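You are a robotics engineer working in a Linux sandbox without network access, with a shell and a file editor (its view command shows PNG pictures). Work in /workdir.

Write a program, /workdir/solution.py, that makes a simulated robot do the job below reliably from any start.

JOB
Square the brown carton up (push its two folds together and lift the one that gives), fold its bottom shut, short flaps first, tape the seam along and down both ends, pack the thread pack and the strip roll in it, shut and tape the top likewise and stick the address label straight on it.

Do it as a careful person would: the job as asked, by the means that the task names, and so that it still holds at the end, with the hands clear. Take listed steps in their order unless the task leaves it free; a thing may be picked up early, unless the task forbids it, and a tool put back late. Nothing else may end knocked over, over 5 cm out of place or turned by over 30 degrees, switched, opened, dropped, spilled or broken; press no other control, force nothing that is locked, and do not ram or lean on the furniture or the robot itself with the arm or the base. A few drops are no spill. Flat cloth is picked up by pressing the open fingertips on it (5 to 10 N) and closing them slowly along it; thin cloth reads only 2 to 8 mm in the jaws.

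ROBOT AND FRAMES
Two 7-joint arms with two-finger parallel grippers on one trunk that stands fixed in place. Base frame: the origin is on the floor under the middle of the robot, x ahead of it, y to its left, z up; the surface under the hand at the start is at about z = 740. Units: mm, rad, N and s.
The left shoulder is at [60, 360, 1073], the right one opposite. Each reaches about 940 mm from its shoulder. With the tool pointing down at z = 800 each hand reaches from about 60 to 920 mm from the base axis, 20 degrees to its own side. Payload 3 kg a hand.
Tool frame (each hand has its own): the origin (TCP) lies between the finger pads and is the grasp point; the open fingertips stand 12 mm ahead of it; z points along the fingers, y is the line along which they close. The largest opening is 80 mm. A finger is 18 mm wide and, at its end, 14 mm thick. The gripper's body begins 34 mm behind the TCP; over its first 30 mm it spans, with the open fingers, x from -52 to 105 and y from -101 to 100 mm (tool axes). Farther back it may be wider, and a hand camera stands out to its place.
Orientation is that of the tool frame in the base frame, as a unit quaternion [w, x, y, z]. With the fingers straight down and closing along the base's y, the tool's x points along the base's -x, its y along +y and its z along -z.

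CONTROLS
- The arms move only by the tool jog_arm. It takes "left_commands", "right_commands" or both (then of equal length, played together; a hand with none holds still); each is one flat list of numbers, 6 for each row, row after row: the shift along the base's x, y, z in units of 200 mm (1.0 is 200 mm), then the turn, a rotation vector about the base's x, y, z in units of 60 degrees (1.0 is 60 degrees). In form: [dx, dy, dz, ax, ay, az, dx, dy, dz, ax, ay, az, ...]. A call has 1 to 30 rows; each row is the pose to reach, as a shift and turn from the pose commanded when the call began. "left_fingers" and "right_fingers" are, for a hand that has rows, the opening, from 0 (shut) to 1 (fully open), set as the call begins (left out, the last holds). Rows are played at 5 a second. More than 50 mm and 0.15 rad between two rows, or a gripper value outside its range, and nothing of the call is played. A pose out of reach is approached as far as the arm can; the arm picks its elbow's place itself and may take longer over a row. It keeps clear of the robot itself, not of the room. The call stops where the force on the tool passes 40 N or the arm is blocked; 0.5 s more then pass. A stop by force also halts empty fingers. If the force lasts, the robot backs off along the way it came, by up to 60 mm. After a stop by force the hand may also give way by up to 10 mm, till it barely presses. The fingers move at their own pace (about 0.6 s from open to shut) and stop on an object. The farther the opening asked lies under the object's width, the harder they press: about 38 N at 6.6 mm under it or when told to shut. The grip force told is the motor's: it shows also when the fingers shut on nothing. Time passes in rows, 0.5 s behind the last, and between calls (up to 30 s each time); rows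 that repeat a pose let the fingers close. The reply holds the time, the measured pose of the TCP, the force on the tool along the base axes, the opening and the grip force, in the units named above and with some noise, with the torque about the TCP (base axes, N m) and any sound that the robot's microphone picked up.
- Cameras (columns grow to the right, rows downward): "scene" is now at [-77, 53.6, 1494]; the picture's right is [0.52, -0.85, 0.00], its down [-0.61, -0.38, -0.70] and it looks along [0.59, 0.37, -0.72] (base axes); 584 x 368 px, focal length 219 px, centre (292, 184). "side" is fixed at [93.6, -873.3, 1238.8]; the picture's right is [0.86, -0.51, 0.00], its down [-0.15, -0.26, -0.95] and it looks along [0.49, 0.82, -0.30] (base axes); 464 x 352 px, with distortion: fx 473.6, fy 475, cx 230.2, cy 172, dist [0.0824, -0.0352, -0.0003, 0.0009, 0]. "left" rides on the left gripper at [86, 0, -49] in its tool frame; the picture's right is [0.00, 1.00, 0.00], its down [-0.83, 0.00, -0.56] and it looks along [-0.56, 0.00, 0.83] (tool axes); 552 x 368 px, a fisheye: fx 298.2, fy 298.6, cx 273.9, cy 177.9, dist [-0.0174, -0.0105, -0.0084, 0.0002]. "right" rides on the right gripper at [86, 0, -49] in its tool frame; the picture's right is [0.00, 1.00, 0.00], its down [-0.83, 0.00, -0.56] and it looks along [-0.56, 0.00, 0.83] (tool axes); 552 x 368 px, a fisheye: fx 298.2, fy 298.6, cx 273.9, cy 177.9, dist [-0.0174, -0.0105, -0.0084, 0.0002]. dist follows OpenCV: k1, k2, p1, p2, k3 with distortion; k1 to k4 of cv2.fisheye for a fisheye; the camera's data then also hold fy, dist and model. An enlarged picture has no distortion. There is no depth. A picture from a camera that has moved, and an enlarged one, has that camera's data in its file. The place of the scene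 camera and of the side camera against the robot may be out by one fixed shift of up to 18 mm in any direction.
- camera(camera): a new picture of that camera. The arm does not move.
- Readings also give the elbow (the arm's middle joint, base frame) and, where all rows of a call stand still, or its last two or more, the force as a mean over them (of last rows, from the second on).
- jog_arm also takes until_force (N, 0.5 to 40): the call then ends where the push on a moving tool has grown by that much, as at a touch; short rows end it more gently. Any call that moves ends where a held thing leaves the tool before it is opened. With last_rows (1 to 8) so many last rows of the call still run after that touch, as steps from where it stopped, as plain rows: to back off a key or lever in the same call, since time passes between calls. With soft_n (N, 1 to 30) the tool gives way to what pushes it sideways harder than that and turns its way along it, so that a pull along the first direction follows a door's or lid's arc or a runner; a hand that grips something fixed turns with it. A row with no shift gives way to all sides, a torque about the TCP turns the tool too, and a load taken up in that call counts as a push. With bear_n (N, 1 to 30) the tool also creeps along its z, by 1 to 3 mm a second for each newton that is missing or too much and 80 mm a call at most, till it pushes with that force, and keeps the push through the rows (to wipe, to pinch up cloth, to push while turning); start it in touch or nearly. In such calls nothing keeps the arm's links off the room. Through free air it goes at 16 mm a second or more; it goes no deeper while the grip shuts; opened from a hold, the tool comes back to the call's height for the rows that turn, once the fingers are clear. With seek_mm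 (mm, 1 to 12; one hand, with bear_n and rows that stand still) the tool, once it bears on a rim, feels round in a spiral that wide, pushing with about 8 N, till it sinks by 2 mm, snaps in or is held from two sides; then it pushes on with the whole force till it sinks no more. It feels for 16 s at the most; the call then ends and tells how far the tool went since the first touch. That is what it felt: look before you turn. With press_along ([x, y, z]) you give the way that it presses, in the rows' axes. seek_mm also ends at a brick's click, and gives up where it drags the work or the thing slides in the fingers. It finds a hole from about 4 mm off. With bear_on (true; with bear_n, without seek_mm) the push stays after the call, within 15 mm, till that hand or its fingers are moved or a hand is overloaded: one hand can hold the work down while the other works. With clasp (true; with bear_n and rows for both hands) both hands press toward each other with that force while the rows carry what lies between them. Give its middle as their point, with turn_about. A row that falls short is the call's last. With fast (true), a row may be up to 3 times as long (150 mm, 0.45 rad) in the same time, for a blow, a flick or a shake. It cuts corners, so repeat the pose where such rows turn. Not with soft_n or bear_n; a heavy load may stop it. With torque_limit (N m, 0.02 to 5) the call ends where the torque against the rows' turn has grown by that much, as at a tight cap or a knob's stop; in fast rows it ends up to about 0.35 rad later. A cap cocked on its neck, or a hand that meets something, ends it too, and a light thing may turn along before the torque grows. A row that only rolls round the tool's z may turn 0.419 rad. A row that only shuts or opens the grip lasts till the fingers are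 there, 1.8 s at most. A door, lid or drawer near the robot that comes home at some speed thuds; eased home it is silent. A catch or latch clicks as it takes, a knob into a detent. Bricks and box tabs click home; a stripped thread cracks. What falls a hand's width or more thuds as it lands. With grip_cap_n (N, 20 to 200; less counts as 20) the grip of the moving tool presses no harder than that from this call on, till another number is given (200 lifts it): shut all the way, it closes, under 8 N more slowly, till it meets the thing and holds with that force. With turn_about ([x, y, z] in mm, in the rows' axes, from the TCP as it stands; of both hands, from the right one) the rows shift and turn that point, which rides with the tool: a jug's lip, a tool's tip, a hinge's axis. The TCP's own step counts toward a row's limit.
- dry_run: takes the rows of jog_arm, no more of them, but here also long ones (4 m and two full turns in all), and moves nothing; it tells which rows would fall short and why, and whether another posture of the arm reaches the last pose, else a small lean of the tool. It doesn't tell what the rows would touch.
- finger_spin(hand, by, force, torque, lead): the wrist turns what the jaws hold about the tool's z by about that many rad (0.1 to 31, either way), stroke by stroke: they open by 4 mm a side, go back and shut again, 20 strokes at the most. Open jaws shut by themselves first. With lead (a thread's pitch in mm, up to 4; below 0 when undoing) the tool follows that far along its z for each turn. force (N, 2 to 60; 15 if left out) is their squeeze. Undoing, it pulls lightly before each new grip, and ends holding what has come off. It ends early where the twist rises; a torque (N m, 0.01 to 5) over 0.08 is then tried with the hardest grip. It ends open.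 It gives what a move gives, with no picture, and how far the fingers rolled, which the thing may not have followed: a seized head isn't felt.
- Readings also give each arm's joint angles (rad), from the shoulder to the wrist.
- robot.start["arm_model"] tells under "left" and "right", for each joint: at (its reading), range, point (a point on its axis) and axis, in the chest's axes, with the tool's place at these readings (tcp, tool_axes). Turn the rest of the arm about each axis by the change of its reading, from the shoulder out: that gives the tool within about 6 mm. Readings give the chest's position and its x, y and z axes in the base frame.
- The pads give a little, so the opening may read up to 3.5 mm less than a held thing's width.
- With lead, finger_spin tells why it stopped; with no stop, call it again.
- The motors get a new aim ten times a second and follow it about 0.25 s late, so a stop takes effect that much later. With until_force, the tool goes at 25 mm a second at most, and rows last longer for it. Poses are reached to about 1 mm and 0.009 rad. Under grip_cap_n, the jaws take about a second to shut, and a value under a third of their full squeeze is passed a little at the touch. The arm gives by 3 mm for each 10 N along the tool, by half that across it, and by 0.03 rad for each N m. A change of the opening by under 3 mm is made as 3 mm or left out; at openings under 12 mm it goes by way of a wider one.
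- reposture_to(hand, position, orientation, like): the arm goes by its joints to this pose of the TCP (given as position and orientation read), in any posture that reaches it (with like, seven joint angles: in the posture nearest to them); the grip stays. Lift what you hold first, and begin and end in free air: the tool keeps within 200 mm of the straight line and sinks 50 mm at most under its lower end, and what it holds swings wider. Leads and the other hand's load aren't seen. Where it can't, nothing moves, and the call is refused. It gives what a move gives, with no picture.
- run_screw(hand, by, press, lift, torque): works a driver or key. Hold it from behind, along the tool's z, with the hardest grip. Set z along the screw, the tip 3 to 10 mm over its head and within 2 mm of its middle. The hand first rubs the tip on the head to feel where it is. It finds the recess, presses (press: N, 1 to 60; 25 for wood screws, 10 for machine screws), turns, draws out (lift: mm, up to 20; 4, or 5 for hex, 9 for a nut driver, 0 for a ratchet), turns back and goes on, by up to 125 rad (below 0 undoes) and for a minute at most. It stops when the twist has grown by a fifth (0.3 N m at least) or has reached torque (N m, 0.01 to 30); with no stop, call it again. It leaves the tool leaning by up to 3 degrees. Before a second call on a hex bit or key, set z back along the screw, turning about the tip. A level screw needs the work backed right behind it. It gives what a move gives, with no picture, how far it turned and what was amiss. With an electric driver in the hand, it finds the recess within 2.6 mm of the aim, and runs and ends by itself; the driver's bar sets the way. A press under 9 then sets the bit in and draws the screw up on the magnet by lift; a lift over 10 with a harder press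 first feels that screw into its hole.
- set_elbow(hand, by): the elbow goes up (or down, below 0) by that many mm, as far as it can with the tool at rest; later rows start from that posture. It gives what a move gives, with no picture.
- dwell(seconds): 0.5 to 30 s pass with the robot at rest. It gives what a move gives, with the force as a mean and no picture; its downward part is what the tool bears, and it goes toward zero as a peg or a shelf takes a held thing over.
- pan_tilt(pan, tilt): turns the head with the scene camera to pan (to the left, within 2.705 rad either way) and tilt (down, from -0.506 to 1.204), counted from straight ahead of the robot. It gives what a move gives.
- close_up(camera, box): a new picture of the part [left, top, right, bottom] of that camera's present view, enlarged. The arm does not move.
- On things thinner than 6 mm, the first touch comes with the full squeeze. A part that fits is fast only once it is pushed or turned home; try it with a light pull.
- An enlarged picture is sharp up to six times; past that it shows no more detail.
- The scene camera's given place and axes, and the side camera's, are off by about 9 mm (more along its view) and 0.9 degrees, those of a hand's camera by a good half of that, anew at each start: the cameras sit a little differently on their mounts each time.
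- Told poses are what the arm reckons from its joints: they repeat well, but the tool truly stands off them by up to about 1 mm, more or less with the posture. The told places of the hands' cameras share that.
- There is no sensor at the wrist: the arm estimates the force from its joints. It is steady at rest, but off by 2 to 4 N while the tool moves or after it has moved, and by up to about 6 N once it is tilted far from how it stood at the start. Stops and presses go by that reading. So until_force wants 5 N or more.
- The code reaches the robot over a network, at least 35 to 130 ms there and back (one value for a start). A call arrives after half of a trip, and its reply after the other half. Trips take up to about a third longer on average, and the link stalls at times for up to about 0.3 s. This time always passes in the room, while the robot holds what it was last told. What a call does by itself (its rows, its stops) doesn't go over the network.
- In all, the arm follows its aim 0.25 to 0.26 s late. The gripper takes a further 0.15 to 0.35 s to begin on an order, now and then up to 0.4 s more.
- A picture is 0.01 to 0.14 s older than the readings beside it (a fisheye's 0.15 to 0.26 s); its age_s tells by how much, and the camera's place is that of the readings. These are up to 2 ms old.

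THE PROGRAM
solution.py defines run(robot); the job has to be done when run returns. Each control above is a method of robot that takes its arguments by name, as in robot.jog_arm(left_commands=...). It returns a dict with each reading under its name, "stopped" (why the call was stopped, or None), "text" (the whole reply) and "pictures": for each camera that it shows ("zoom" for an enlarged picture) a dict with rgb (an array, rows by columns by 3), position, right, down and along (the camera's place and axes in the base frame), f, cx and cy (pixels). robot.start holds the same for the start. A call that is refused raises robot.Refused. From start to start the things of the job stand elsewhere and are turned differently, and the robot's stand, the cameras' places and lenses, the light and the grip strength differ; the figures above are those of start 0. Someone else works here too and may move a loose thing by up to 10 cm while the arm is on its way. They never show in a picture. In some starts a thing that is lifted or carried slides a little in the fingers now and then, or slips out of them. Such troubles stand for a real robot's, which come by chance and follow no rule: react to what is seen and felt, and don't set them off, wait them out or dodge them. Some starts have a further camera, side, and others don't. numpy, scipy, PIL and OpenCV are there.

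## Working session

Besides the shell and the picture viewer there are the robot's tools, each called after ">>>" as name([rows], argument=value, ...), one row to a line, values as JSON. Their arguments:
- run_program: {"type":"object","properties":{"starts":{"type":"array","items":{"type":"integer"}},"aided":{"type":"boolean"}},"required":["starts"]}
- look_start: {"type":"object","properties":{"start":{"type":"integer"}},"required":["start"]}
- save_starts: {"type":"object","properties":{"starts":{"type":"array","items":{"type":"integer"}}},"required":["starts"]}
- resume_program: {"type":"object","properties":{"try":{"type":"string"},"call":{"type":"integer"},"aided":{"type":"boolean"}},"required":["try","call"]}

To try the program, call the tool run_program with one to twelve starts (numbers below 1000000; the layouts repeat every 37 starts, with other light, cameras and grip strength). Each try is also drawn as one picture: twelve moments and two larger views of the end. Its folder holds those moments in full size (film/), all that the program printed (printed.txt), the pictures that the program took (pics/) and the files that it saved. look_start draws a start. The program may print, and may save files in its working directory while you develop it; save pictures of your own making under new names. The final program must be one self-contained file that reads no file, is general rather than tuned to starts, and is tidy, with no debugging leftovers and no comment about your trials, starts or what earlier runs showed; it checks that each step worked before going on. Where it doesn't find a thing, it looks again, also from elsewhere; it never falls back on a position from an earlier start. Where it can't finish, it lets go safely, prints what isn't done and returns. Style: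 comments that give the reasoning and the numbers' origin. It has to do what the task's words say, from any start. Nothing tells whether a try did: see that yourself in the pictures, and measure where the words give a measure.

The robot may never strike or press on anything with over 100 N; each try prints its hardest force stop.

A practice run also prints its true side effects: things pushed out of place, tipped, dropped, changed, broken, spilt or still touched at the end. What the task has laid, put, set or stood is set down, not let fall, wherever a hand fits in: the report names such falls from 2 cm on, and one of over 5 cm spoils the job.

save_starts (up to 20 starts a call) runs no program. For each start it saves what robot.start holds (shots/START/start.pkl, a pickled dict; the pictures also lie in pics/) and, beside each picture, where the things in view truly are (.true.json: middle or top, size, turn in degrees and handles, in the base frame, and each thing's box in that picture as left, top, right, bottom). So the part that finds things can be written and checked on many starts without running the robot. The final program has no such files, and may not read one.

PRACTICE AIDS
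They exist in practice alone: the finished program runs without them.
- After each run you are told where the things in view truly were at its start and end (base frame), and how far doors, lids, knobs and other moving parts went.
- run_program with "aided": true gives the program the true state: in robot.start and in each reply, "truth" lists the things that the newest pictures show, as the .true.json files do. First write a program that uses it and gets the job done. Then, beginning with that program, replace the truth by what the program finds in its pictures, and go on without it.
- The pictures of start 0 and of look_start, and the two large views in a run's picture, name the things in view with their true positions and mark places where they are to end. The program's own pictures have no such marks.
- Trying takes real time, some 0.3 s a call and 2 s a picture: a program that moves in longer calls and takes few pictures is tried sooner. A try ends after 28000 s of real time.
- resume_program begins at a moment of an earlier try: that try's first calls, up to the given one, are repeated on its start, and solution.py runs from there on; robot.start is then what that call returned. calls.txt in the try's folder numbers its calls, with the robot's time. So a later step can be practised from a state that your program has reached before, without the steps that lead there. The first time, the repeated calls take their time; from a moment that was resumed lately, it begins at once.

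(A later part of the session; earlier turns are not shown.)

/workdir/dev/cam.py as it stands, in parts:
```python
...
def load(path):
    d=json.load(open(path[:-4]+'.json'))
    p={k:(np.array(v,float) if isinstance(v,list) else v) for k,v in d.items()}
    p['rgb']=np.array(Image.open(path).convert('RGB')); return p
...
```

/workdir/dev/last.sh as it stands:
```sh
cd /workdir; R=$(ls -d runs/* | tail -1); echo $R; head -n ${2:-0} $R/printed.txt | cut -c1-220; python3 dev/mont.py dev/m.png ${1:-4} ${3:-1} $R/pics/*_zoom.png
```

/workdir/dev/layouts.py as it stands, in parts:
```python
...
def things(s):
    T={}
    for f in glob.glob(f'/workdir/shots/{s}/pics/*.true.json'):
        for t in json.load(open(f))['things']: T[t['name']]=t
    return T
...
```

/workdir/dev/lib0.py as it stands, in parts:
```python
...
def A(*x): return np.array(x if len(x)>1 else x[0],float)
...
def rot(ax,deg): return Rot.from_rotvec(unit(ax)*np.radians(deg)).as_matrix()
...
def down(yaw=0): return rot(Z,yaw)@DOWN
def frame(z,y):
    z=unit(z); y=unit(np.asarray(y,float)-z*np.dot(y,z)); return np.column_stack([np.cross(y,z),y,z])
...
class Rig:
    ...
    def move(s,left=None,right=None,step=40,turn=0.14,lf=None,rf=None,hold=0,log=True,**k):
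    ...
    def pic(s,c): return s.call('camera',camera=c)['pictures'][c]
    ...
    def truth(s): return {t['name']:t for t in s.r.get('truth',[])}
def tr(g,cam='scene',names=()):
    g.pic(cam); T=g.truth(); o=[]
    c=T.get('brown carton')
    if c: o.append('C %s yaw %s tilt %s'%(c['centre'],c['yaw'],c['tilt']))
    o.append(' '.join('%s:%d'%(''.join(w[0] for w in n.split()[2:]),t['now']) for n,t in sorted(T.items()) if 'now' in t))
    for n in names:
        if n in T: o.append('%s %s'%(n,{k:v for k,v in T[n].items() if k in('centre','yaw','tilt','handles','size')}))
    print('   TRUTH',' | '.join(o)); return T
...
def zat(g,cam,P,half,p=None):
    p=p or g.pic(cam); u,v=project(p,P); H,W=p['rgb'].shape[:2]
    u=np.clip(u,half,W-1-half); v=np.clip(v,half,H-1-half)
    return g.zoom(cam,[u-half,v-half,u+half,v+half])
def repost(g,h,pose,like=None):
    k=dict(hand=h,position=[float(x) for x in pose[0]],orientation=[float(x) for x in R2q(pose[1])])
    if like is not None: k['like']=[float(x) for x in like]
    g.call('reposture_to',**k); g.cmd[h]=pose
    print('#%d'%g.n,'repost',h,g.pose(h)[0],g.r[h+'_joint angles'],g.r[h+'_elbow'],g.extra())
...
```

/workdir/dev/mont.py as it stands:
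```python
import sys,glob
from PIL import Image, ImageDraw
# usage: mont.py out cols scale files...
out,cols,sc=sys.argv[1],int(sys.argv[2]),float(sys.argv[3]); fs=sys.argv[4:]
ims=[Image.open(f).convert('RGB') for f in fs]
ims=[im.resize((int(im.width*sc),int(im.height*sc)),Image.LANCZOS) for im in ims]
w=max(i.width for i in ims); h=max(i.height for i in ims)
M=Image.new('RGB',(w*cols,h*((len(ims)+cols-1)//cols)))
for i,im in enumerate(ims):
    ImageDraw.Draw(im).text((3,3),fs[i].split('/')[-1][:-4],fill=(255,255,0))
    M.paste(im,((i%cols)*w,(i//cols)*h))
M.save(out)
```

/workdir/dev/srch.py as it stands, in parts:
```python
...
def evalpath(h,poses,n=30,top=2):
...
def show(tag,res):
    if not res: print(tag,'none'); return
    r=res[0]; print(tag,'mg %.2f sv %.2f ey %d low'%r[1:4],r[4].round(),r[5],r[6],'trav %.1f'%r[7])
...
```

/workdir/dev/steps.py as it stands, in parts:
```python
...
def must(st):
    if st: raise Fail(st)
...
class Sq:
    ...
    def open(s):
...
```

View /workdir/dev/m.png

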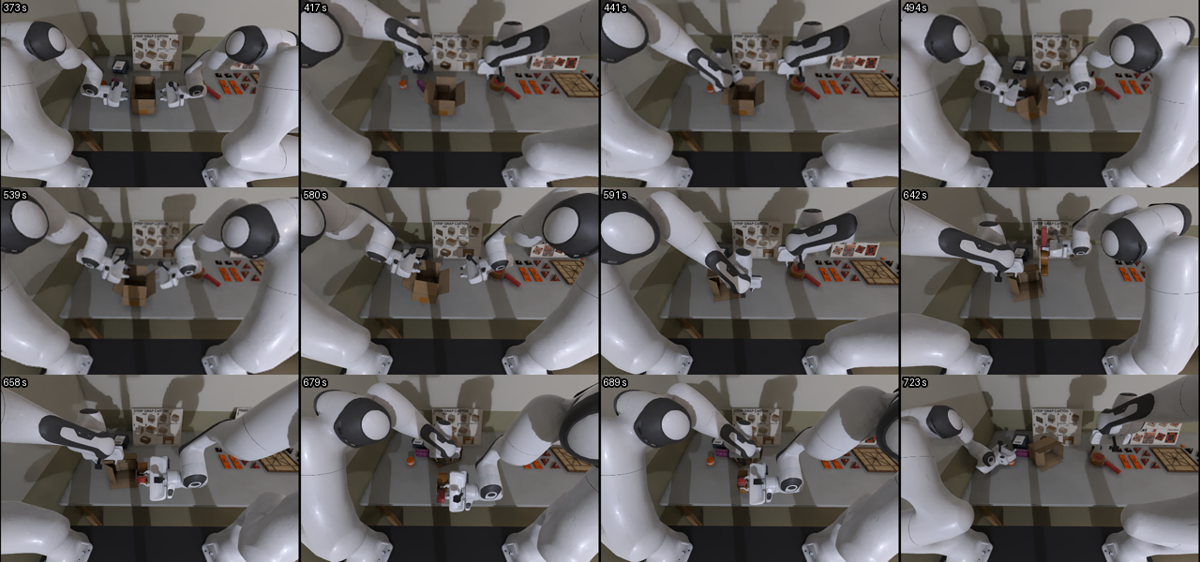

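```bash
cd /workdir/dev; python3 - <<'EOF'
from layouts import things
import pickle,numpy as np
from PIL import Image
S=set()
for s in range(37):
    T=things(s); st=pickle.load(open(f'../shots/{s}/start.pkl','rb'))
    for n in('brown carton','thread pack','strip roll','address label','red tape gun','label feeder','carton leaflet'):
        if n in T: S.add((n,tuple(T[n]['size']),tuple(T[n]['foot_top_z'])))
    if s%4==0: print(s,st['left_position'],st['right_position'],st['chest position'],list(st['pictures']),st['pictures']['scene']['f'],st['pictures']['left']['f'],st['pictures']['scene']['rgb'].shape,st['pictures']['left']['rgb'].shape)
for x in sorted(S): print(x)
M=Image.new('RGB',(6*300,6*190))
for s in range(36):
    im=Image.open(f'../shots/{s}/pics/000_scene.png').crop((260,90,584,295)).resize((300,190)); M.paste(im,(s%6*300,s//6*190))
M.save('m.png')
EOF
```

```text
0 [546.0, 375.1, 1075.6] [479.7, -67.8, 1022.5] [-0.1, 0.0, 1073.1] ['scene', 'right', 'left', 'side'] 219.0 298.2 (368, 584, 3) (368, 552, 3)
4 [408.1, 345.1, 1016.0] [599.0, -143.3, 1079.4] [-0.0, 0.1, 1073.0] ['scene', 'right', 'left', 'side'] 271.9 298.2 (368, 584, 3) (368, 552, 3)
8 [463.2, 253.9, 979.2] [601.5, -161.6, 1014.2] [0.1, -0.1, 1072.9] ['scene', 'right', 'left', 'side'] 220.6 298.2 (368, 584, 3) (368, 552, 3)
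12 [526.9, 346.3, 1045.4] [409.2, -37.6, 1058.7] [0.0, -0.1, 1072.8] ['scene', 'right', 'left', 'side'] 271.8 298.2 (368, 584, 3) (368, 552, 3)
16 [401.3, 414.2, 1019.5] [588.3, -8.0, 1055.5] [0.1, 0.1, 1073.0] ['scene', 'right', 'left', 'side'] 231.9 298.2 (368, 584, 3) (368, 552, 3)
20 [426.6, 352.7, 1021.3] [482.8, -51.1, 986.9] [0.2, 0.0, 1073.1] ['scene', 'right', 'left', 'side'] 244.7 298.2 (368, 584, 3) (368, 552, 3)
24 [430.4, 390.1, 1036.8] [543.9, -107.4, 1062.3] [0.0, -0.1, 1073.0] ['scene', 'right', 'left', 'side'] 254.7 298.2 (368, 584, 3) (368, 552, 3)
28 [434.9, 324.3, 1062.6] [582.0, -105.6, 1052.9] [0.2, 0.1, 1073.1] ['scene', 'right', 'left', 'side'] 289.2 298.2 (368, 584, 3) (368, 552, 3)
32 [507.2, 451.0, 1033.7] [662.8, -116.5, 1039.1] [0.1, -0.0, 1072.9] ['scene', 'right', 'left', 'side'] 300.1 298.2 (368, 584, 3) (368, 552, 3)
36 [369.8, 364.6, 1004.7] [653.3, -11.6, 1076.1] [-0.0, -0.1, 1073.1] ['scene', 'right', 'left', 'side'] 251.7 298.2 (368, 584, 3) (368, 552, 3)
('address label', (76.0, 114.0, 0.0), (814.0, 816.0))
('brown carton', (200.0, 91.0, 4.0), (740.0, 743.0))
('carton leaflet', (420.0, 193.0, 265.0), (740.0, 1005.0))
('label feeder', (120.0, 118.0, 75.0), (740.0, 815.0))
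('red tape gun', (307.0, 125.0, 58.0), (740.0, 798.0))
('strip roll', (54.0, 54.0, 51.0), (740.0, 791.0))
('thread pack', (105.0, 38.0, 50.0), (740.0, 790.0))
```

View /workdir/dev/m.png

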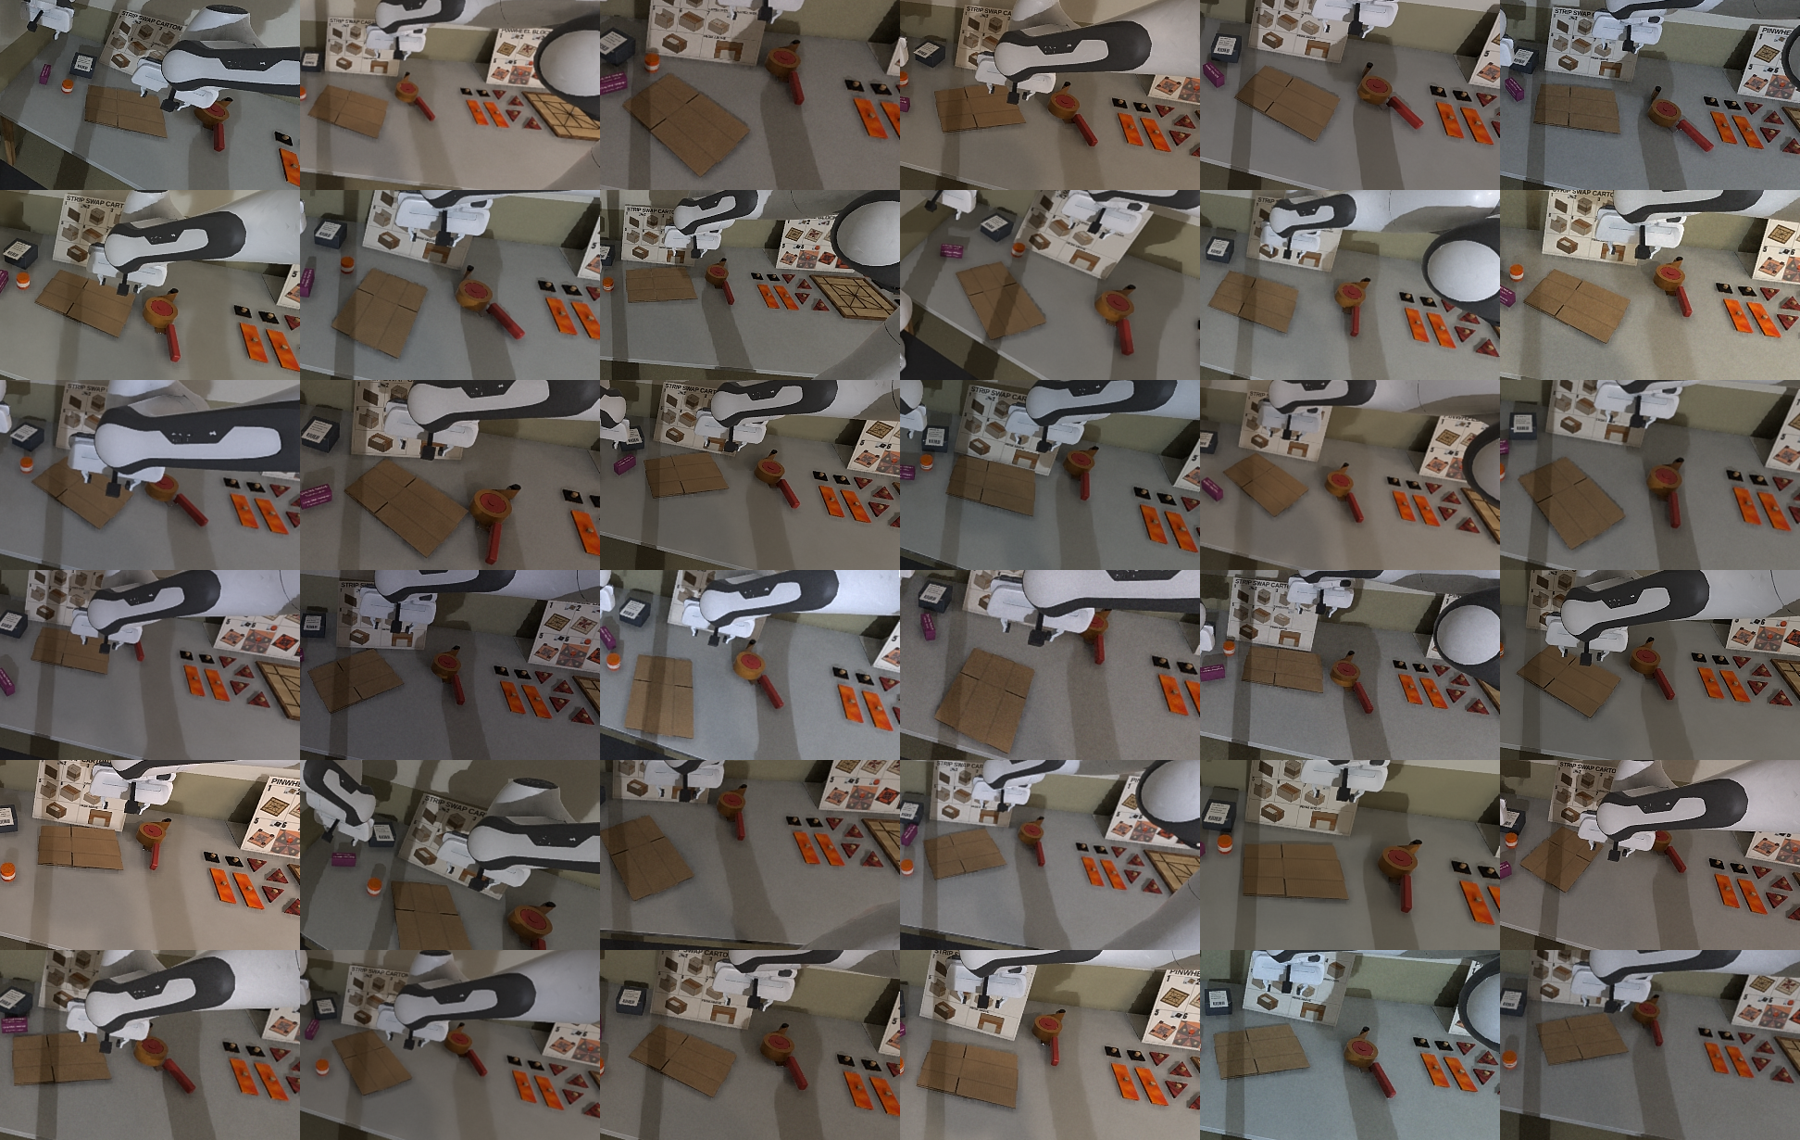

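```bash
cd /workdir; grep RESUME runs/046_start5/printed.txt; grep -c . runs/045_start5/calls.txt; cd dev; cat >> steps.py <<'EOF'
def lab(heading,theta,gamma=0,cam=1):
    """fingers close square to a strip that runs along heading and dips by theta; cam=1: camera on the left"""
    d=rot(Z,heading)@rot(Y,theta)@X; up=rot(Z,heading)@rot(Y,theta)@Z
    return frame(rot(up,gamma)@d,cam*up)
EOF
cat > t1.py <<'EOF'
from steps import *
from srch import *
from layouts import things
from multiprocessing import Pool
print(lab(0,38)[:,0])
def job(a):
    (x,y,hd),gam,cam=a; d=rot(Z,hd)@X; P=A(x,y,815)-42*d; R=lab(hd,38,gam,cam)
    return evalpath('left',[(P-70*R[:,2],R),(P,R),(P-30*d+Z*100,R)],n=14)
L=[(835,250,-8),(686,300,-30),(686,300,30),(927,402,-30),(927,237,30)]
J=[(l,g,c) for l in L for g in(-25,0,25) for c in(1,)]
for j,r in zip(J,Pool(2).map(job,J)): show(str(j),r)
for cam in(1,-1):
  for th in(40,50): show('place %d %d'%(cam,th),evalpath('left',[(A(450,60,950),lab(0,th,0,cam)),(A(450,60,855),lab(0,th,0,cam)),(A(410,60,855),lab(0,th,0,cam))],n=14))
for s in range(37):
    T=things(s); l=T.get('address label')
    if l: print(s,l['centre'][:2],l['yaw']+90,end='; ')
EOF
python3 t1.py
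```

```text
RESUME 8
RESUME 33
204
[-0.  1.  0.]
((835, 250, -8), -25, 1) mg 0.26 sv 0.43 ey 197 low [747. 816.] [ 0.84  0.88 -0.91  1.95  2.23  1.   -3.39] [ 0.92  0.8  -0.95  1.91  2.13  0.91 -3.27] trav 0.4
((835, 250, -8), 0, 1) mg 0.00 sv 0.20 ey 209 low [758. 822.] [ 0.89  0.81 -0.74  1.84  2.57  0.31 -3.65] [ 0.81  0.72 -0.65  1.77  2.35  0.19 -3.52] trav 0.5
((835, 250, -8), 25, 1) mg 0.79 sv 0.32 ey 379 low [747. 816.] [-0.06  0.64  0.33  1.9  -2.04  0.69  0.45] [-0.12  0.56  0.33  1.87 -1.94  0.6   0.3 ] trav 0.5
((686, 300, -30), -25, 1) none
((686, 300, -30), 0, 1) mg 0.00 sv 0.47 ey 120 low [758. 822.] [ 1.3   0.98 -1.29  2.48  2.39  1.19 -3.65] [ 1.38  0.92 -1.41  2.44  2.26  1.12 -3.54] trav 0.4
((686, 300, -30), 25, 1) none
((686, 300, 30), -25, 1) none
((686, 300, 30), 0, 1) mg 0.70 sv 0.34 ey 368 low [758. 822.] [-0.02  0.35  0.32  2.33 -1.92  0.74  0.94] [-0.06  0.24  0.31  2.31 -1.81  0.65  0.78] trav 0.5
((686, 300, 30), 25, 1) mg 0.89 sv 0.48 ey 362 low [747. 816.] [ 0.05  0.56  0.44  2.06 -1.43  1.23  0.63] [-0.02  0.38  0.45  2.14 -1.38  1.17  0.52] trav 0.4
((927, 402, -30), -25, 1) none
((927, 402, -30), 0, 1) mg 0.22 sv 0.32 ey 292 low [758. 822.] [ 0.48  1.11 -0.91  1.52  2.07  0.99 -3.43] [ 0.5   1.07 -0.96  1.46  1.99  0.98 -3.31] trav 0.5
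((927, 402, -30), 25, 1) mg 0.03 sv 0.21 ey 254 low [747. 815.] [ 0.68  1.14 -0.9   1.55  2.44  0.44 -3.61] [ 0.61  1.08 -0.89  1.46  2.19  0.41 -3.42] trav 0.7
((927, 237, 30), -25, 1) mg 0.48 sv 0.07 ey 315 low [747. 816.] [ 0.18  0.89 -0.06  1.37 -2.39  0.12  1.25] [ 0.33  0.91 -0.33  1.27 -1.79 -0.05  0.82] trav 0.7
((927, 237, 30), 0, 1) mg 0.55 sv 0.27 ey 378 low [758. 822.] [-0.04  0.96  0.45  1.4  -1.71  0.82  0.37] [-0.07  0.92  0.49  1.35 -1.63  0.83  0.23] trav 0.5
((927, 237, 30), 25, 1) none
place 1 40 mg 0.46 sv 0.26 ey 380 low [801. 864.] [ 1.43 -0.07 -0.71  2.57 -1.77  0.58  0.72] [ 1.48  0.21 -0.65  2.58 -1.96  0.55  1.15] trav 0.5
place 1 50 mg 0.47 sv 0.22 ey 365 low [818. 877.] [ 0.33 -0.05  0.33  2.56 -1.45  0.39  0.42] [ 0.37  0.16  0.37  2.57 -1.84  0.51  0.88] trav 0.5
place -1 40 mg 0.45 sv 0.29 ey 370 low [801. 864.] [ 0.77 -0.05 -0.05  2.57 -1.76  0.54 -2.41] [ 0.82  0.16 -0.    2.59 -1.97  0.65 -2.05] trav 0.4
place -1 50 mg 0.48 sv 0.23 ey 371 low [818. 877.] [ 0.79 -0.05 -0.13  2.56 -1.47  0.41 -2.72] [ 0.83  0.15 -0.09  2.56 -1.83  0.45 -2.24] trav 0.5
0 [785.0, 252.0] 11.0; 1 [892.0, 237.0] 2.0; 2 [749.0, 266.0] -30.0; 3 [921.0, 322.0] -22.0; 4 [779.0, 258.0] 4.0; 5 [835.0, 250.0] -8.0; 6 [808.0, 402.0] -13.0; 7 [881.0, 262.0] -9.0; 8 [846.0, 242.0] -5.0; 9 [845.0, 319.0] -18.0; 10 [775.0, 305.0] 0.0; 11 [773.0, 365.0] 10.0; 12 [896.0, 324.0] -22.0; 13 [726.0, 297.0] -10.0; 14 [789.0, 267.0] 27.0; 15 [686.0, 255.0] 12.0; 16 [794.0, 379.0] 4.0; 17 [778.0, 250.0] 15.0; 18 [711.0, 310.0] -8.0; 19 [868.0, 304.0] 10.0; 20 [735.0, 292.0] -10.0; 21 [816.0, 273.0] -6.0; 22 [815.0, 361.0] 9.0; 23 [845.0, 362.0] 17.0; 24 [706.0, 319.0] 24.0; 25 [763.0, 254.0] 32.0; 26 [726.0, 273.0] -27.0; 27 [734.0, 256.0] -3.0; 28 [716.0, 273.0] 1.0; 29 [760.0, 373.0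] -1.0; 30 [822.0, 323.0] -22.0; 31 [838.0, 356.0] 30.0; 32 [927.0, 294.0] 4.0; 33 [788.0, 355.0] 19.0; 34 [841.0, 243.0] 17.0; 35 [759.0, 256.0] 1.0; 36 [706.0, 315.0] 8.0; 
```

```bash
cd /workdir; cat > solution.py <<'EOF'
import sys,time; sys.path.insert(0,'/workdir/dev')
from steps import *
def run(robot):
    g=Rig(robot)
    try:
        hd=-8; d=rot(Z,hd)@X; L=A(835,250,815); R=lab(hd,38,20); up=R[:,1]; z=R[:,2]
        P=L-48*d
        repost(g,'left',(P-70*d+Z*110,R),[-0.06,0.64,0.33,1.9,-2.04,0.69,0.45])
        g.move(left=(P-50*d+Z*3,R),lf=40,step=20); zat(g,'side',L-20*d,28); g.pic('left')
        g.move(left=(P+Z*2,R),step=6,hold=1); zat(g,'side',L-20*d,28)
        g.move(left=(None,None),lf=0,hold=5); zat(g,'side',L-20*d,28); tr(g,'left',['address label'])
        for dd,dz in((3,10),(8,25),(15,45),(25,70),(40,100)):
            g.move(left=(P-dd*d+Z*dz,R),step=5,hold=1); zat(g,'side',L-20*d+Z*dz*.5,28); tr(g,'left',['address label'])
        print('RESUME',g.n)
    except Fail as e: print('FAIL',e)
EOF
```

```text
(no output)
```

>>> resume_program(try="046_start5", call=212, aided=true)

```text
start 5: the program ran to its end; ended at 355 s after 32 calls; force stops 2, the hardest at 42 N; side effects: none; picture: runs/052_start5/film.png
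truly, at the start (base frame, mm): brown carton middle [635.0, 34.0, 742.0], turned -87.0 degrees; thread pack middle [660.0, 242.0, 765.0], turned -135.0 degrees; brown carton inside top [595.0, 32.0, 813.0], turned -87.0 degrees; strip roll middle [649.0, 352.0, 765.0], turned -31.0 degrees; address label middle [835.0, 250.0, 815.0], turned -98.0 degrees; brown carton back wall middle [643.0, -106.0, 751.0], turned to 178.0 degrees (shut 90.0, open 0.0); brown carton right wall middle [644.0, -136.0, 744.0], turned to 2.0 degrees (shut 90.0, open 0.0); brown carton back bottom flap middle [562.0, -111.0, 751.0], turned to 0.0 degrees (shut 90.0, open 0.0); brown carton back top flap middle [724.0, -101.0, 751.0], turned to 0.0 degrees (shut 90.0, open 0.0); brown carton right bottom flap middle [567.0, -140.0, 744.0], turned to -0.0 degrees (shut 90.0, open 0.0); brown carton right top flap middle [722.0, -132.0, 744.0], turned to -0.0 degrees (shut 90.0, open 0.0); brown carton front bottom flap middle [554.0, 29.0, 742.0], turned to 0.0 degrees (shut 90.0, open 0.0); brown carton front top flap middle [716.0, 38.0, 742.0], turned to 0.0 degrees (shut 90.0, open 0.0); brown carton left wall middle [633.0, 64.0, 748.0], turned to 2.0 degrees (shut 90.0, open 0.0); brown carton left bottom flap middle [556.0, 59.0, 748.0], turned to 0.0 degrees (shut 90.0, open 0.0); brown carton left top flap middle [710.0, 68.0, 748.0], turned to 0.0 degrees (shut 90.0, open 0.0)
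truly, at the end (base frame, mm): brown carton middle [524.0, 69.0, 856.0], turned -180.0 degrees; thread pack middle [708.0, 230.0, 765.0], turned -135.0 degrees; brown carton inside top [525.0, -3.0, 896.0], turned -180.0 degrees; strip roll middle [649.0, 352.0, 765.0], turned -31.0 degrees; address label middle [835.0, 250.0, 815.0], turned -98.0 degrees; label feeder middle [860.0, 246.0, 777.0], turned -98.0 degrees; red tape gun middle [636.0, -409.0, 769.0], turned 35.0 degrees; brown carton back wall middle [523.0, -75.0, 856.0], turned to 91.1 degrees (shut 90.0, open 0.0); brown carton left wall middle [625.0, -2.0, 856.0], turned to 88.9 degrees (shut 90.0, open 0.0); brown carton back bottom flap middle [522.0, -39.0, 902.0], turned to 90.6 degrees (shut 90.0, open 0.0); brown carton front bottom flap middle [524.0, 33.0, 902.0], turned to 90.7 degrees (shut 90.0, open 0.0); brown carton left top flap middle [625.0, -2.0, 779.0], turned to 0.1 degrees (shut 90.0, open 0.0); brown carton back top flap middle [523.0, -74.0, 775.0], turned to 1.1 degrees (shut 90.0, open 0.0); brown carton right bottom flap middle [457.0, -4.0, 895.0], turned to 95.1 degrees (shut 90.0, open 0.0); brown carton right wall middle [422.0, -4.0, 856.0], turned to 88.9 degrees (shut 90.0, open 0.0); carton leaflet middle [950.0, -71.0, 873.0], turned -89.0 degrees
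truly, parts that move: brown carton back wall turns from 90 (shut) to 0 (open) degrees: 178 at the start, 91.1 to 178 on the way, 91.1 at the end; brown carton right wall turns from 90 (shut) to 0 (open) degrees: 2 at the start, 2 to 88.9 on the way, 88.9 at the end; brown carton back bottom flap turns from 90 (shut) to 0 (open) degrees: 0 at the start, 0 to 90.6 on the way, 90.6 at the end; brown carton back top flap turns from 90 (shut) to 0 (open) degrees: 0 at the start, 0 to 1.2 on the way, 1.1 at the end; brown carton right bottom flap turns from 90 (shut) to 0 (open) degrees: -0 at the start, -0 to 95.1 on the way, 95.1 at the end; brown carton right top flap turns from 90 (shut) to 0 (open) degrees: -0 at the start, -0 to -0 on the way, -0 at the end; brown carton front bottom flap turns from 90 (shut) to 0 (open) degrees: 0 at the start, 0 to 90.7 on the way, 90.7 at the end; brown carton front top flap turns from 90 (shut) to 0 (open) degrees: 0 at the start, 0 to 0 on the way, 0 at the end
#1 repost left [717.7 266.8 924.6] [-0.154, 0.428, 0.318, 2.03, -2.07, 0.485, 0.44] [264.1, 366.0, 1327.9] 
#2 337.6 l [733.3 264.6 845.6] err [0. 0. 0.] F [ 0.2  2.6 -0.3] op 40.0 ey 368.1 stopped in row 6 (left hand): the force on the tool passed its limit at 40 N (the readings are from after the stop)
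#6 340.8 l [776.9 255.  836.4] err [0. 0. 0.] F [2.8 2.  1.1] op 40.0 ey 370.9 stopped in row 11 (left hand): the force on the tool passed its limit at 42 N (the readings are from after the stop)
#9 343.9 l [776.8 255.5 836.8] err [-0.1  0.5  0.4] F [-0.2  2.   1. ] op 0.0 ey 370.9 
   TRUTH C [524.0, 69.0, 856.0] yaw -180.0 tilt 90 | bbf:90 btf:1 bw:91 fbf:90 ltf:0 lw:88 rbf:95 rw:88 | address label {'centre': [835.0, 250.0, 815.0], 'size': [76.0, 114.0, 0.0], 'yaw': -98.0, 'tilt': 0}
#13 345.8 l [783.  254.7 839.5] err [-1.5 -2.4 14.5] F [-8.9  3.3 29.4] op 0.0 ey 367.0 
   TRUTH C [524.0, 69.0, 856.0] yaw -180.0 tilt 90 | bbf:90 btf:1 bw:91 fbf:90 ltf:0 lw:88 rbf:95 rw:88 | address label {'centre': [835.0, 250.0, 815.0], 'size': [76.0, 114.0, 0.0], 'yaw': -98.0, 'tilt': 0}
#17 347.1 l [780.6 256.1 843.5] err [ 1.1 -1.7  3.5] F [-5.7  0.9 36.1] op 0.0 ey 364.9 
   TRUTH C [524.0, 69.0, 856.0] yaw -180.0 tilt 90 | bbf:90 btf:1 bw:91 fbf:90 ltf:0 lw:88 rbf:95 rw:88 | address label {'centre': [835.0, 250.0, 815.0], 'size': [76.0, 114.0, 0.0], 'yaw': -98.0, 'tilt': 0}
#21 349.4 l [774.1 260.2 849.6] err [  1.5   1.4 -10.4] F [0.1 0.4 9.2] op 0.0 ey 362.2 
   TRUTH C [524.0, 69.0, 856.0] yaw -180.0 tilt 90 | bbf:90 btf:1 bw:91 fbf:90 ltf:0 lw:88 rbf:95 rw:88 | address label {'centre': [835.0, 250.0, 815.0], 'size': [76.0, 114.0, 0.0], 'yaw': -98.0, 'tilt': 0}
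#25 351.8 l [764.3 262.8 870.7] err [  1.6   2.6 -14.3] F [0.3 2.1 0.3] op 0.0 ey 361.9 
   TRUTH C [524.0, 69.0, 856.0] yaw -180.0 tilt 90 | bbf:90 btf:1 bw:91 fbf:90 ltf:0 lw:88 rbf:95 rw:88 | address label {'centre': [835.0, 250.0, 815.0], 'size': [76.0, 114.0, 0.0], 'yaw': -98.0, 'tilt': 0}
#29 355.0 l [748.2 262.3 915.4] err [0.3 0.1 0.4] F [0.7 1.6 0.5] op 0.0 ey 364.1 
   TRUTH C [524.0, 69.0, 856.0] yaw -180.0 tilt 90 | bbf:90 btf:1 bw:91 fbf:90 ltf:0 lw:88 rbf:95 rw:88 | address label {'centre': [835.0, 250.0, 815.0], 'size': [76.0, 114.0, 0.0], 'yaw': -98.0, 'tilt': 0}
RESUME 32
```

```bash
cd /workdir; sh dev/last.sh 4 0 0.8
```

```text
runs/052_start5
```

View /workdir/dev/m.png

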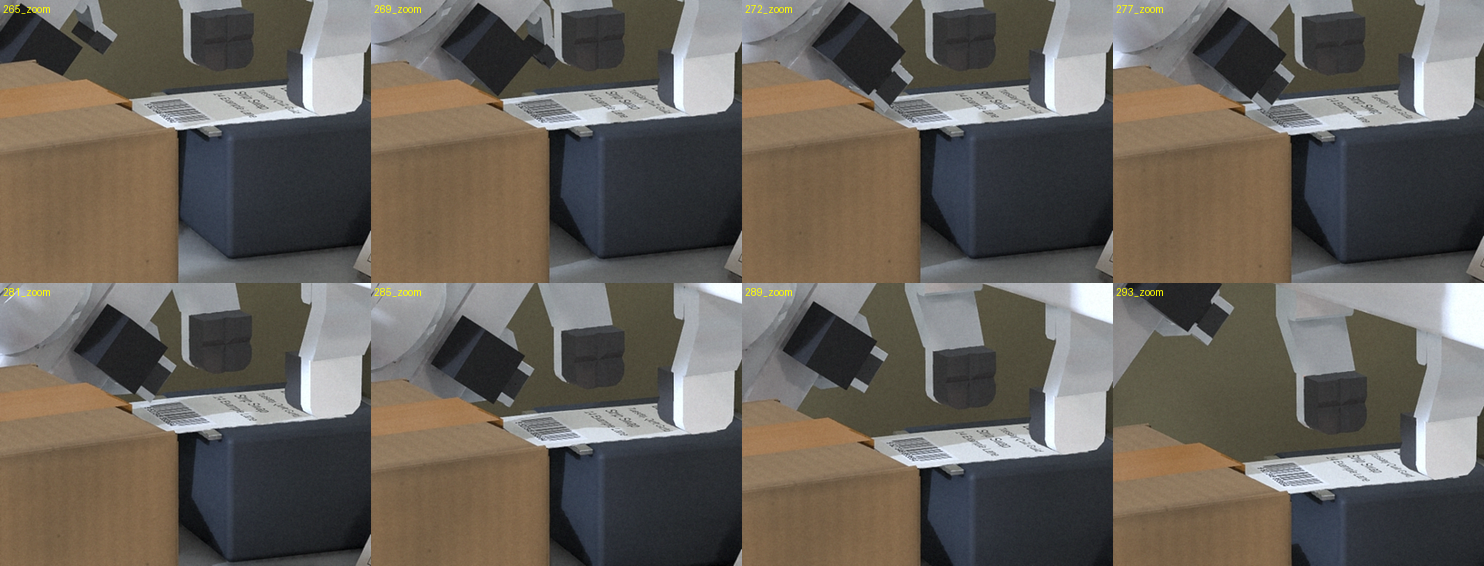

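```bash
cd /workdir; cat > solution.py <<'EOF'
import sys,time; sys.path.insert(0,'/workdir/dev')
from steps import *
def run(robot):
    g=Rig(robot)
    try:
        g.move(right=(A(400,-330,1050),None),log=False)
        for name,Q in(('thread pack',A(420,430,789)),('strip roll',A(420,330,789))):
            t=tr(g)[name]; yaw=(t['yaw']+90)%180-90 if name[0]=='t' else -90
            P=A(*t['centre'][:2],789)
            for dz in(200,100,40):
                g.move(left=(P+Z*dz,down(yaw)),lf=80,log=False); g.pic('left'); t=g.truth()[name]; P=A(*t['centre'][:2],789)
            g.move(left=[(P+Z*30,None),(P,None)],step=15,log=False)
            g.move(left=(None,None),lf=0,grip_cap_n=20,hold=6,log=False)
            g.move(left=[(P+Z*80,None),(Q+Z*80,down(0)),(Q+Z,None)],step=25,log=False)
            g.move(left=(None,None),lf=80,hold=3,log=False); g.move(left=(Q+Z*200,None),log=False,grip_cap_n=200)
        hd=-8; d=rot(Z,hd)@X; L=A(835,250,815); R=lab(hd,38,20); up=R[:,1]; z=R[:,2]
        P=L-48*d
        repost(g,'left',(P-70*d+Z*110,R),[-0.06,0.64,0.33,1.9,-2.04,0.69,0.45])
        print('RESUME',g.n)
        must(g.move(left=(P-50*d+Z*3,R),lf=40,step=20)); zat(g,'side',L-20*d,28); g.pic('left')
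        must(g.move(left=(P+Z*2,R),step=6,hold=1)); zat(g,'side',L-20*d,28)
        g.move(left=(None,None),lf=0,hold=5); zat(g,'side',L-20*d,28); tr(g,'left',['address label'])
        for dd,dz in((3,10),(8,25),(15,45),(25,70),(40,100)):
            g.move(left=(P-dd*d+Z*dz,R),step=5,hold=1); zat(g,'side',L-20*d+Z*dz*.5,28); tr(g,'left',['address label'])
        print('RESUME',g.n)
    except Fail as e: print('FAIL',e)
EOF
```

```text
(no output)
```

>>> resume_program(try="046_start5", call=212, aided=true)

```text
start 5: the program ran to its end; ended at 384 s after 31 calls; force stops 1, the hardest at 52 N; side effects: none; picture: runs/053_start5/film.png
truly, at the start (base frame, mm): brown carton middle [635.0, 34.0, 742.0], turned -87.0 degrees; thread pack middle [660.0, 242.0, 765.0], turned -135.0 degrees; brown carton inside top [595.0, 32.0, 813.0], turned -87.0 degrees; strip roll middle [649.0, 352.0, 765.0], turned -31.0 degrees; address label middle [835.0, 250.0, 815.0], turned -98.0 degrees; brown carton back wall middle [643.0, -106.0, 751.0], turned to 178.0 degrees (shut 90.0, open 0.0); brown carton right wall middle [644.0, -136.0, 744.0], turned to 2.0 degrees (shut 90.0, open 0.0); brown carton back bottom flap middle [562.0, -111.0, 751.0], turned to 0.0 degrees (shut 90.0, open 0.0); brown carton back top flap middle [724.0, -101.0, 751.0], turned to 0.0 degrees (shut 90.0, open 0.0); brown carton right bottom flap middle [567.0, -140.0, 744.0], turned to -0.0 degrees (shut 90.0, open 0.0); brown carton right top flap middle [722.0, -132.0, 744.0], turned to -0.0 degrees (shut 90.0, open 0.0); brown carton front bottom flap middle [554.0, 29.0, 742.0], turned to 0.0 degrees (shut 90.0, open 0.0); brown carton front top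 flap middle [716.0, 38.0, 742.0], turned to 0.0 degrees (shut 90.0, open 0.0); brown carton left wall middle [633.0, 64.0, 748.0], turned to 2.0 degrees (shut 90.0, open 0.0); brown carton left bottom flap middle [556.0, 59.0, 748.0], turned to 0.0 degrees (shut 90.0, open 0.0); brown carton left top flap middle [710.0, 68.0, 748.0], turned to 0.0 degrees (shut 90.0, open 0.0)
truly, at the end (base frame, mm): brown carton middle [524.0, 69.0, 856.0], turned -180.0 degrees; thread pack middle [419.0, 431.0, 765.0], turned -180.0 degrees; brown carton inside top [525.0, -3.0, 896.0], turned -180.0 degrees; strip roll middle [616.0, 267.0, 765.0], turned -41.0 degrees; address label middle [835.0, 250.0, 815.0], turned -98.0 degrees; label feeder middle [860.0, 246.0, 777.0], turned -98.0 degrees; brown carton left wall middle [625.0, -2.0, 856.0], turned to 88.9 degrees (shut 90.0, open 0.0); brown carton front top flap middle [524.0, 69.0, 775.0], turned to -0.1 degrees (shut 90.0, open 0.0); brown carton left top flap middle [625.0, -2.0, 779.0], turned to 0.1 degrees (shut 90.0, open 0.0); brown carton front bottom flap middle [524.0, 33.0, 902.0], turned to 90.7 degrees (shut 90.0, open 0.0); brown carton back wall middle [523.0, -75.0, 856.0], turned to 91.1 degrees (shut 90.0, open 0.0); brown carton back bottom flap middle [522.0, -39.0, 902.0], turned to 90.6 degrees (shut 90.0, open 0.0); brown carton right bottom flap middle [457.0, -4.0, 895.0], turned to 95.1 degrees (shut 90.0, open 0.0); brown carton right wall middle [422.0, -4.0, 856.0], turned to 88.9 degrees (shut 90.0, open 0.0); red tape gun middle [636.0, -409.0, 769.0], turned 35.0 degrees; carton leaflet middle [950.0, -71.0, 873.0], turned -89.0 degrees
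truly, parts that move: brown carton back wall turns from 90 (shut) to 0 (open) degrees: 178 at the start, 91.1 to 178 on the way, 91.1 at the end; brown carton right wall turns from 90 (shut) to 0 (open) degrees: 2 at the start, 2 to 88.9 on the way, 88.9 at the end; brown carton back bottom flap turns from 90 (shut) to 0 (open) degrees: 0 at the start, 0 to 90.6 on the way, 90.6 at the end; brown carton back top flap turns from 90 (shut) to 0 (open) degrees: 0 at the start, 0 to 1.1 on the way, 1.1 at the end; brown carton right bottom flap turns from 90 (shut) to 0 (open) degrees: -0 at the start, -0 to 95.1 on the way, 95.1 at the end; brown carton right top flap turns from 90 (shut) to 0 (open) degrees: -0 at the start, -0 to -0 on the way, -0 at the end; brown carton front bottom flap turns from 90 (shut) to 0 (open) degrees: 0 at the start, 0 to 90.7 on the way, 90.7 at the end; brown carton front top flap turns from 90 (shut) to 0 (open) degrees: 0 at the start, -0.1 to 0 on the way, -0.1 at the end
   TRUTH C [524.0, 69.0, 856.0] yaw -180.0 tilt 90 | bbf:90 btf:1 bw:91 fbf:90 ftf:0 lbf:97 ltf:0 lw:88 rbf:95 rw:88
   TRUTH bbf:90 btf:1 bw:91 fbf:90 ftf:0 lw:88 rbf:95 rtf:0 rw:88
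  elbow [62.9, 385.0, 1398.8] [0.351, -0.264, -0.302, 2.838, -0.145, 0.559, 0.183] left hand out of reach, approached as far as the arm can: row 1
  elbow [26.1, 396.2, 1396.0] [0.335, -0.38, -0.279, 2.81, -0.157, 0.705, 0.195] left hand out of reach, approached as far as the arm can: row 1
#30 repost left [718.3 267.1 924.7] [-0.148, 0.428, 0.312, 2.03, -2.059, 0.489, 0.429] [264.0, 365.0, 1328.1] 
RESUME 30
#31 383.7 l [734.8 264.  846.6] err [0. 0. 0.] F [0.9 1.2 1.2] op 40.0 ey 366.2 stopped in row 6 (left hand): the force on the tool passed its limit at 52 N (the readings are from after the stop)
FAIL stopped in row 6 (left hand): the force on the tool passed its limit at 52 N (the readings are from after the stop); the commanded pose is now the measured one
```

```bash
cd /workdir; sh dev/last.sh 4 0 0.8
```

```text
runs/053_start5Traceback (most recent call last):
  File "/workdir/dev/mont.py", line 5, in <module>
    ims=[Image.open(f).convert('RGB') for f in fs]
         ~~~~~~~~~~^^^
    fp = builtins.open(filename, "rb")
FileNotFoundError: [Errno 2] No such file or directory: 'runs/053_start5/pics/*_zoom.png'
```

View /workdir/dev/m.png

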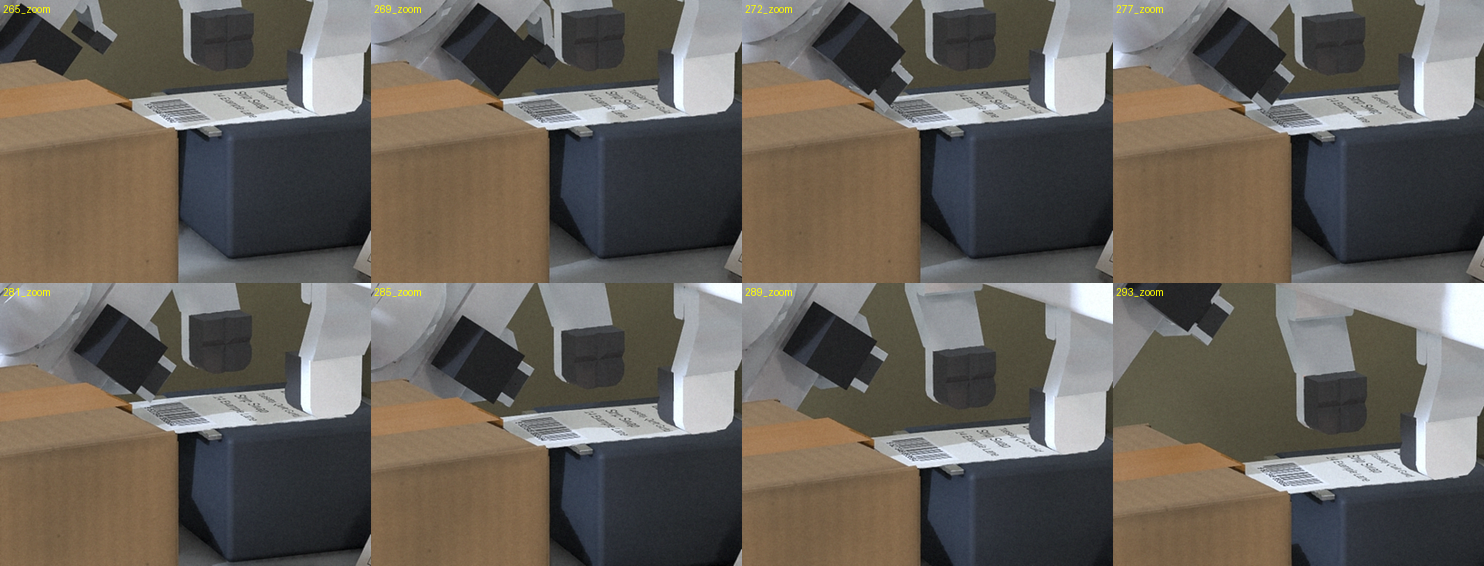

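```bash
cd /workdir; python3 - <<'EOF'
s=open('solution.py').read()
s=s.replace("""        for name,Q in(('thread pack',A(420,430,789)),('strip roll',A(420,330,789))):
""","""        todo=[('thread pack',A(480,430,789)),('strip roll',A(460,330,789))]
        while todo:
            name,Q=todo[0]
""").replace("""grip_cap_n=20,hold=6,log=False)
""","""grip_cap_n=20,hold=6,log=False)
            if g.r['left_opening']<30:
                print('missed',P); g.move(left=(P+Z*200,None),lf=80,log=False); continue
            todo.pop(0)
""").replace("g.pic('left'); t=g.truth()[name]; P=A(*t['centre'][:2],789)","g.pic('left'); t=g.truth()[name]; P=A(*t['centre'][:2],789); print(g.r['clock'],P)").replace("t=tr(g)[name];","g.pic('scene'); T=g.truth(); g.pic('left'); t={**T,**g.truth()}[name];")
open('solution.py','w').write(s)
EOF
```

```text
(no output)
```

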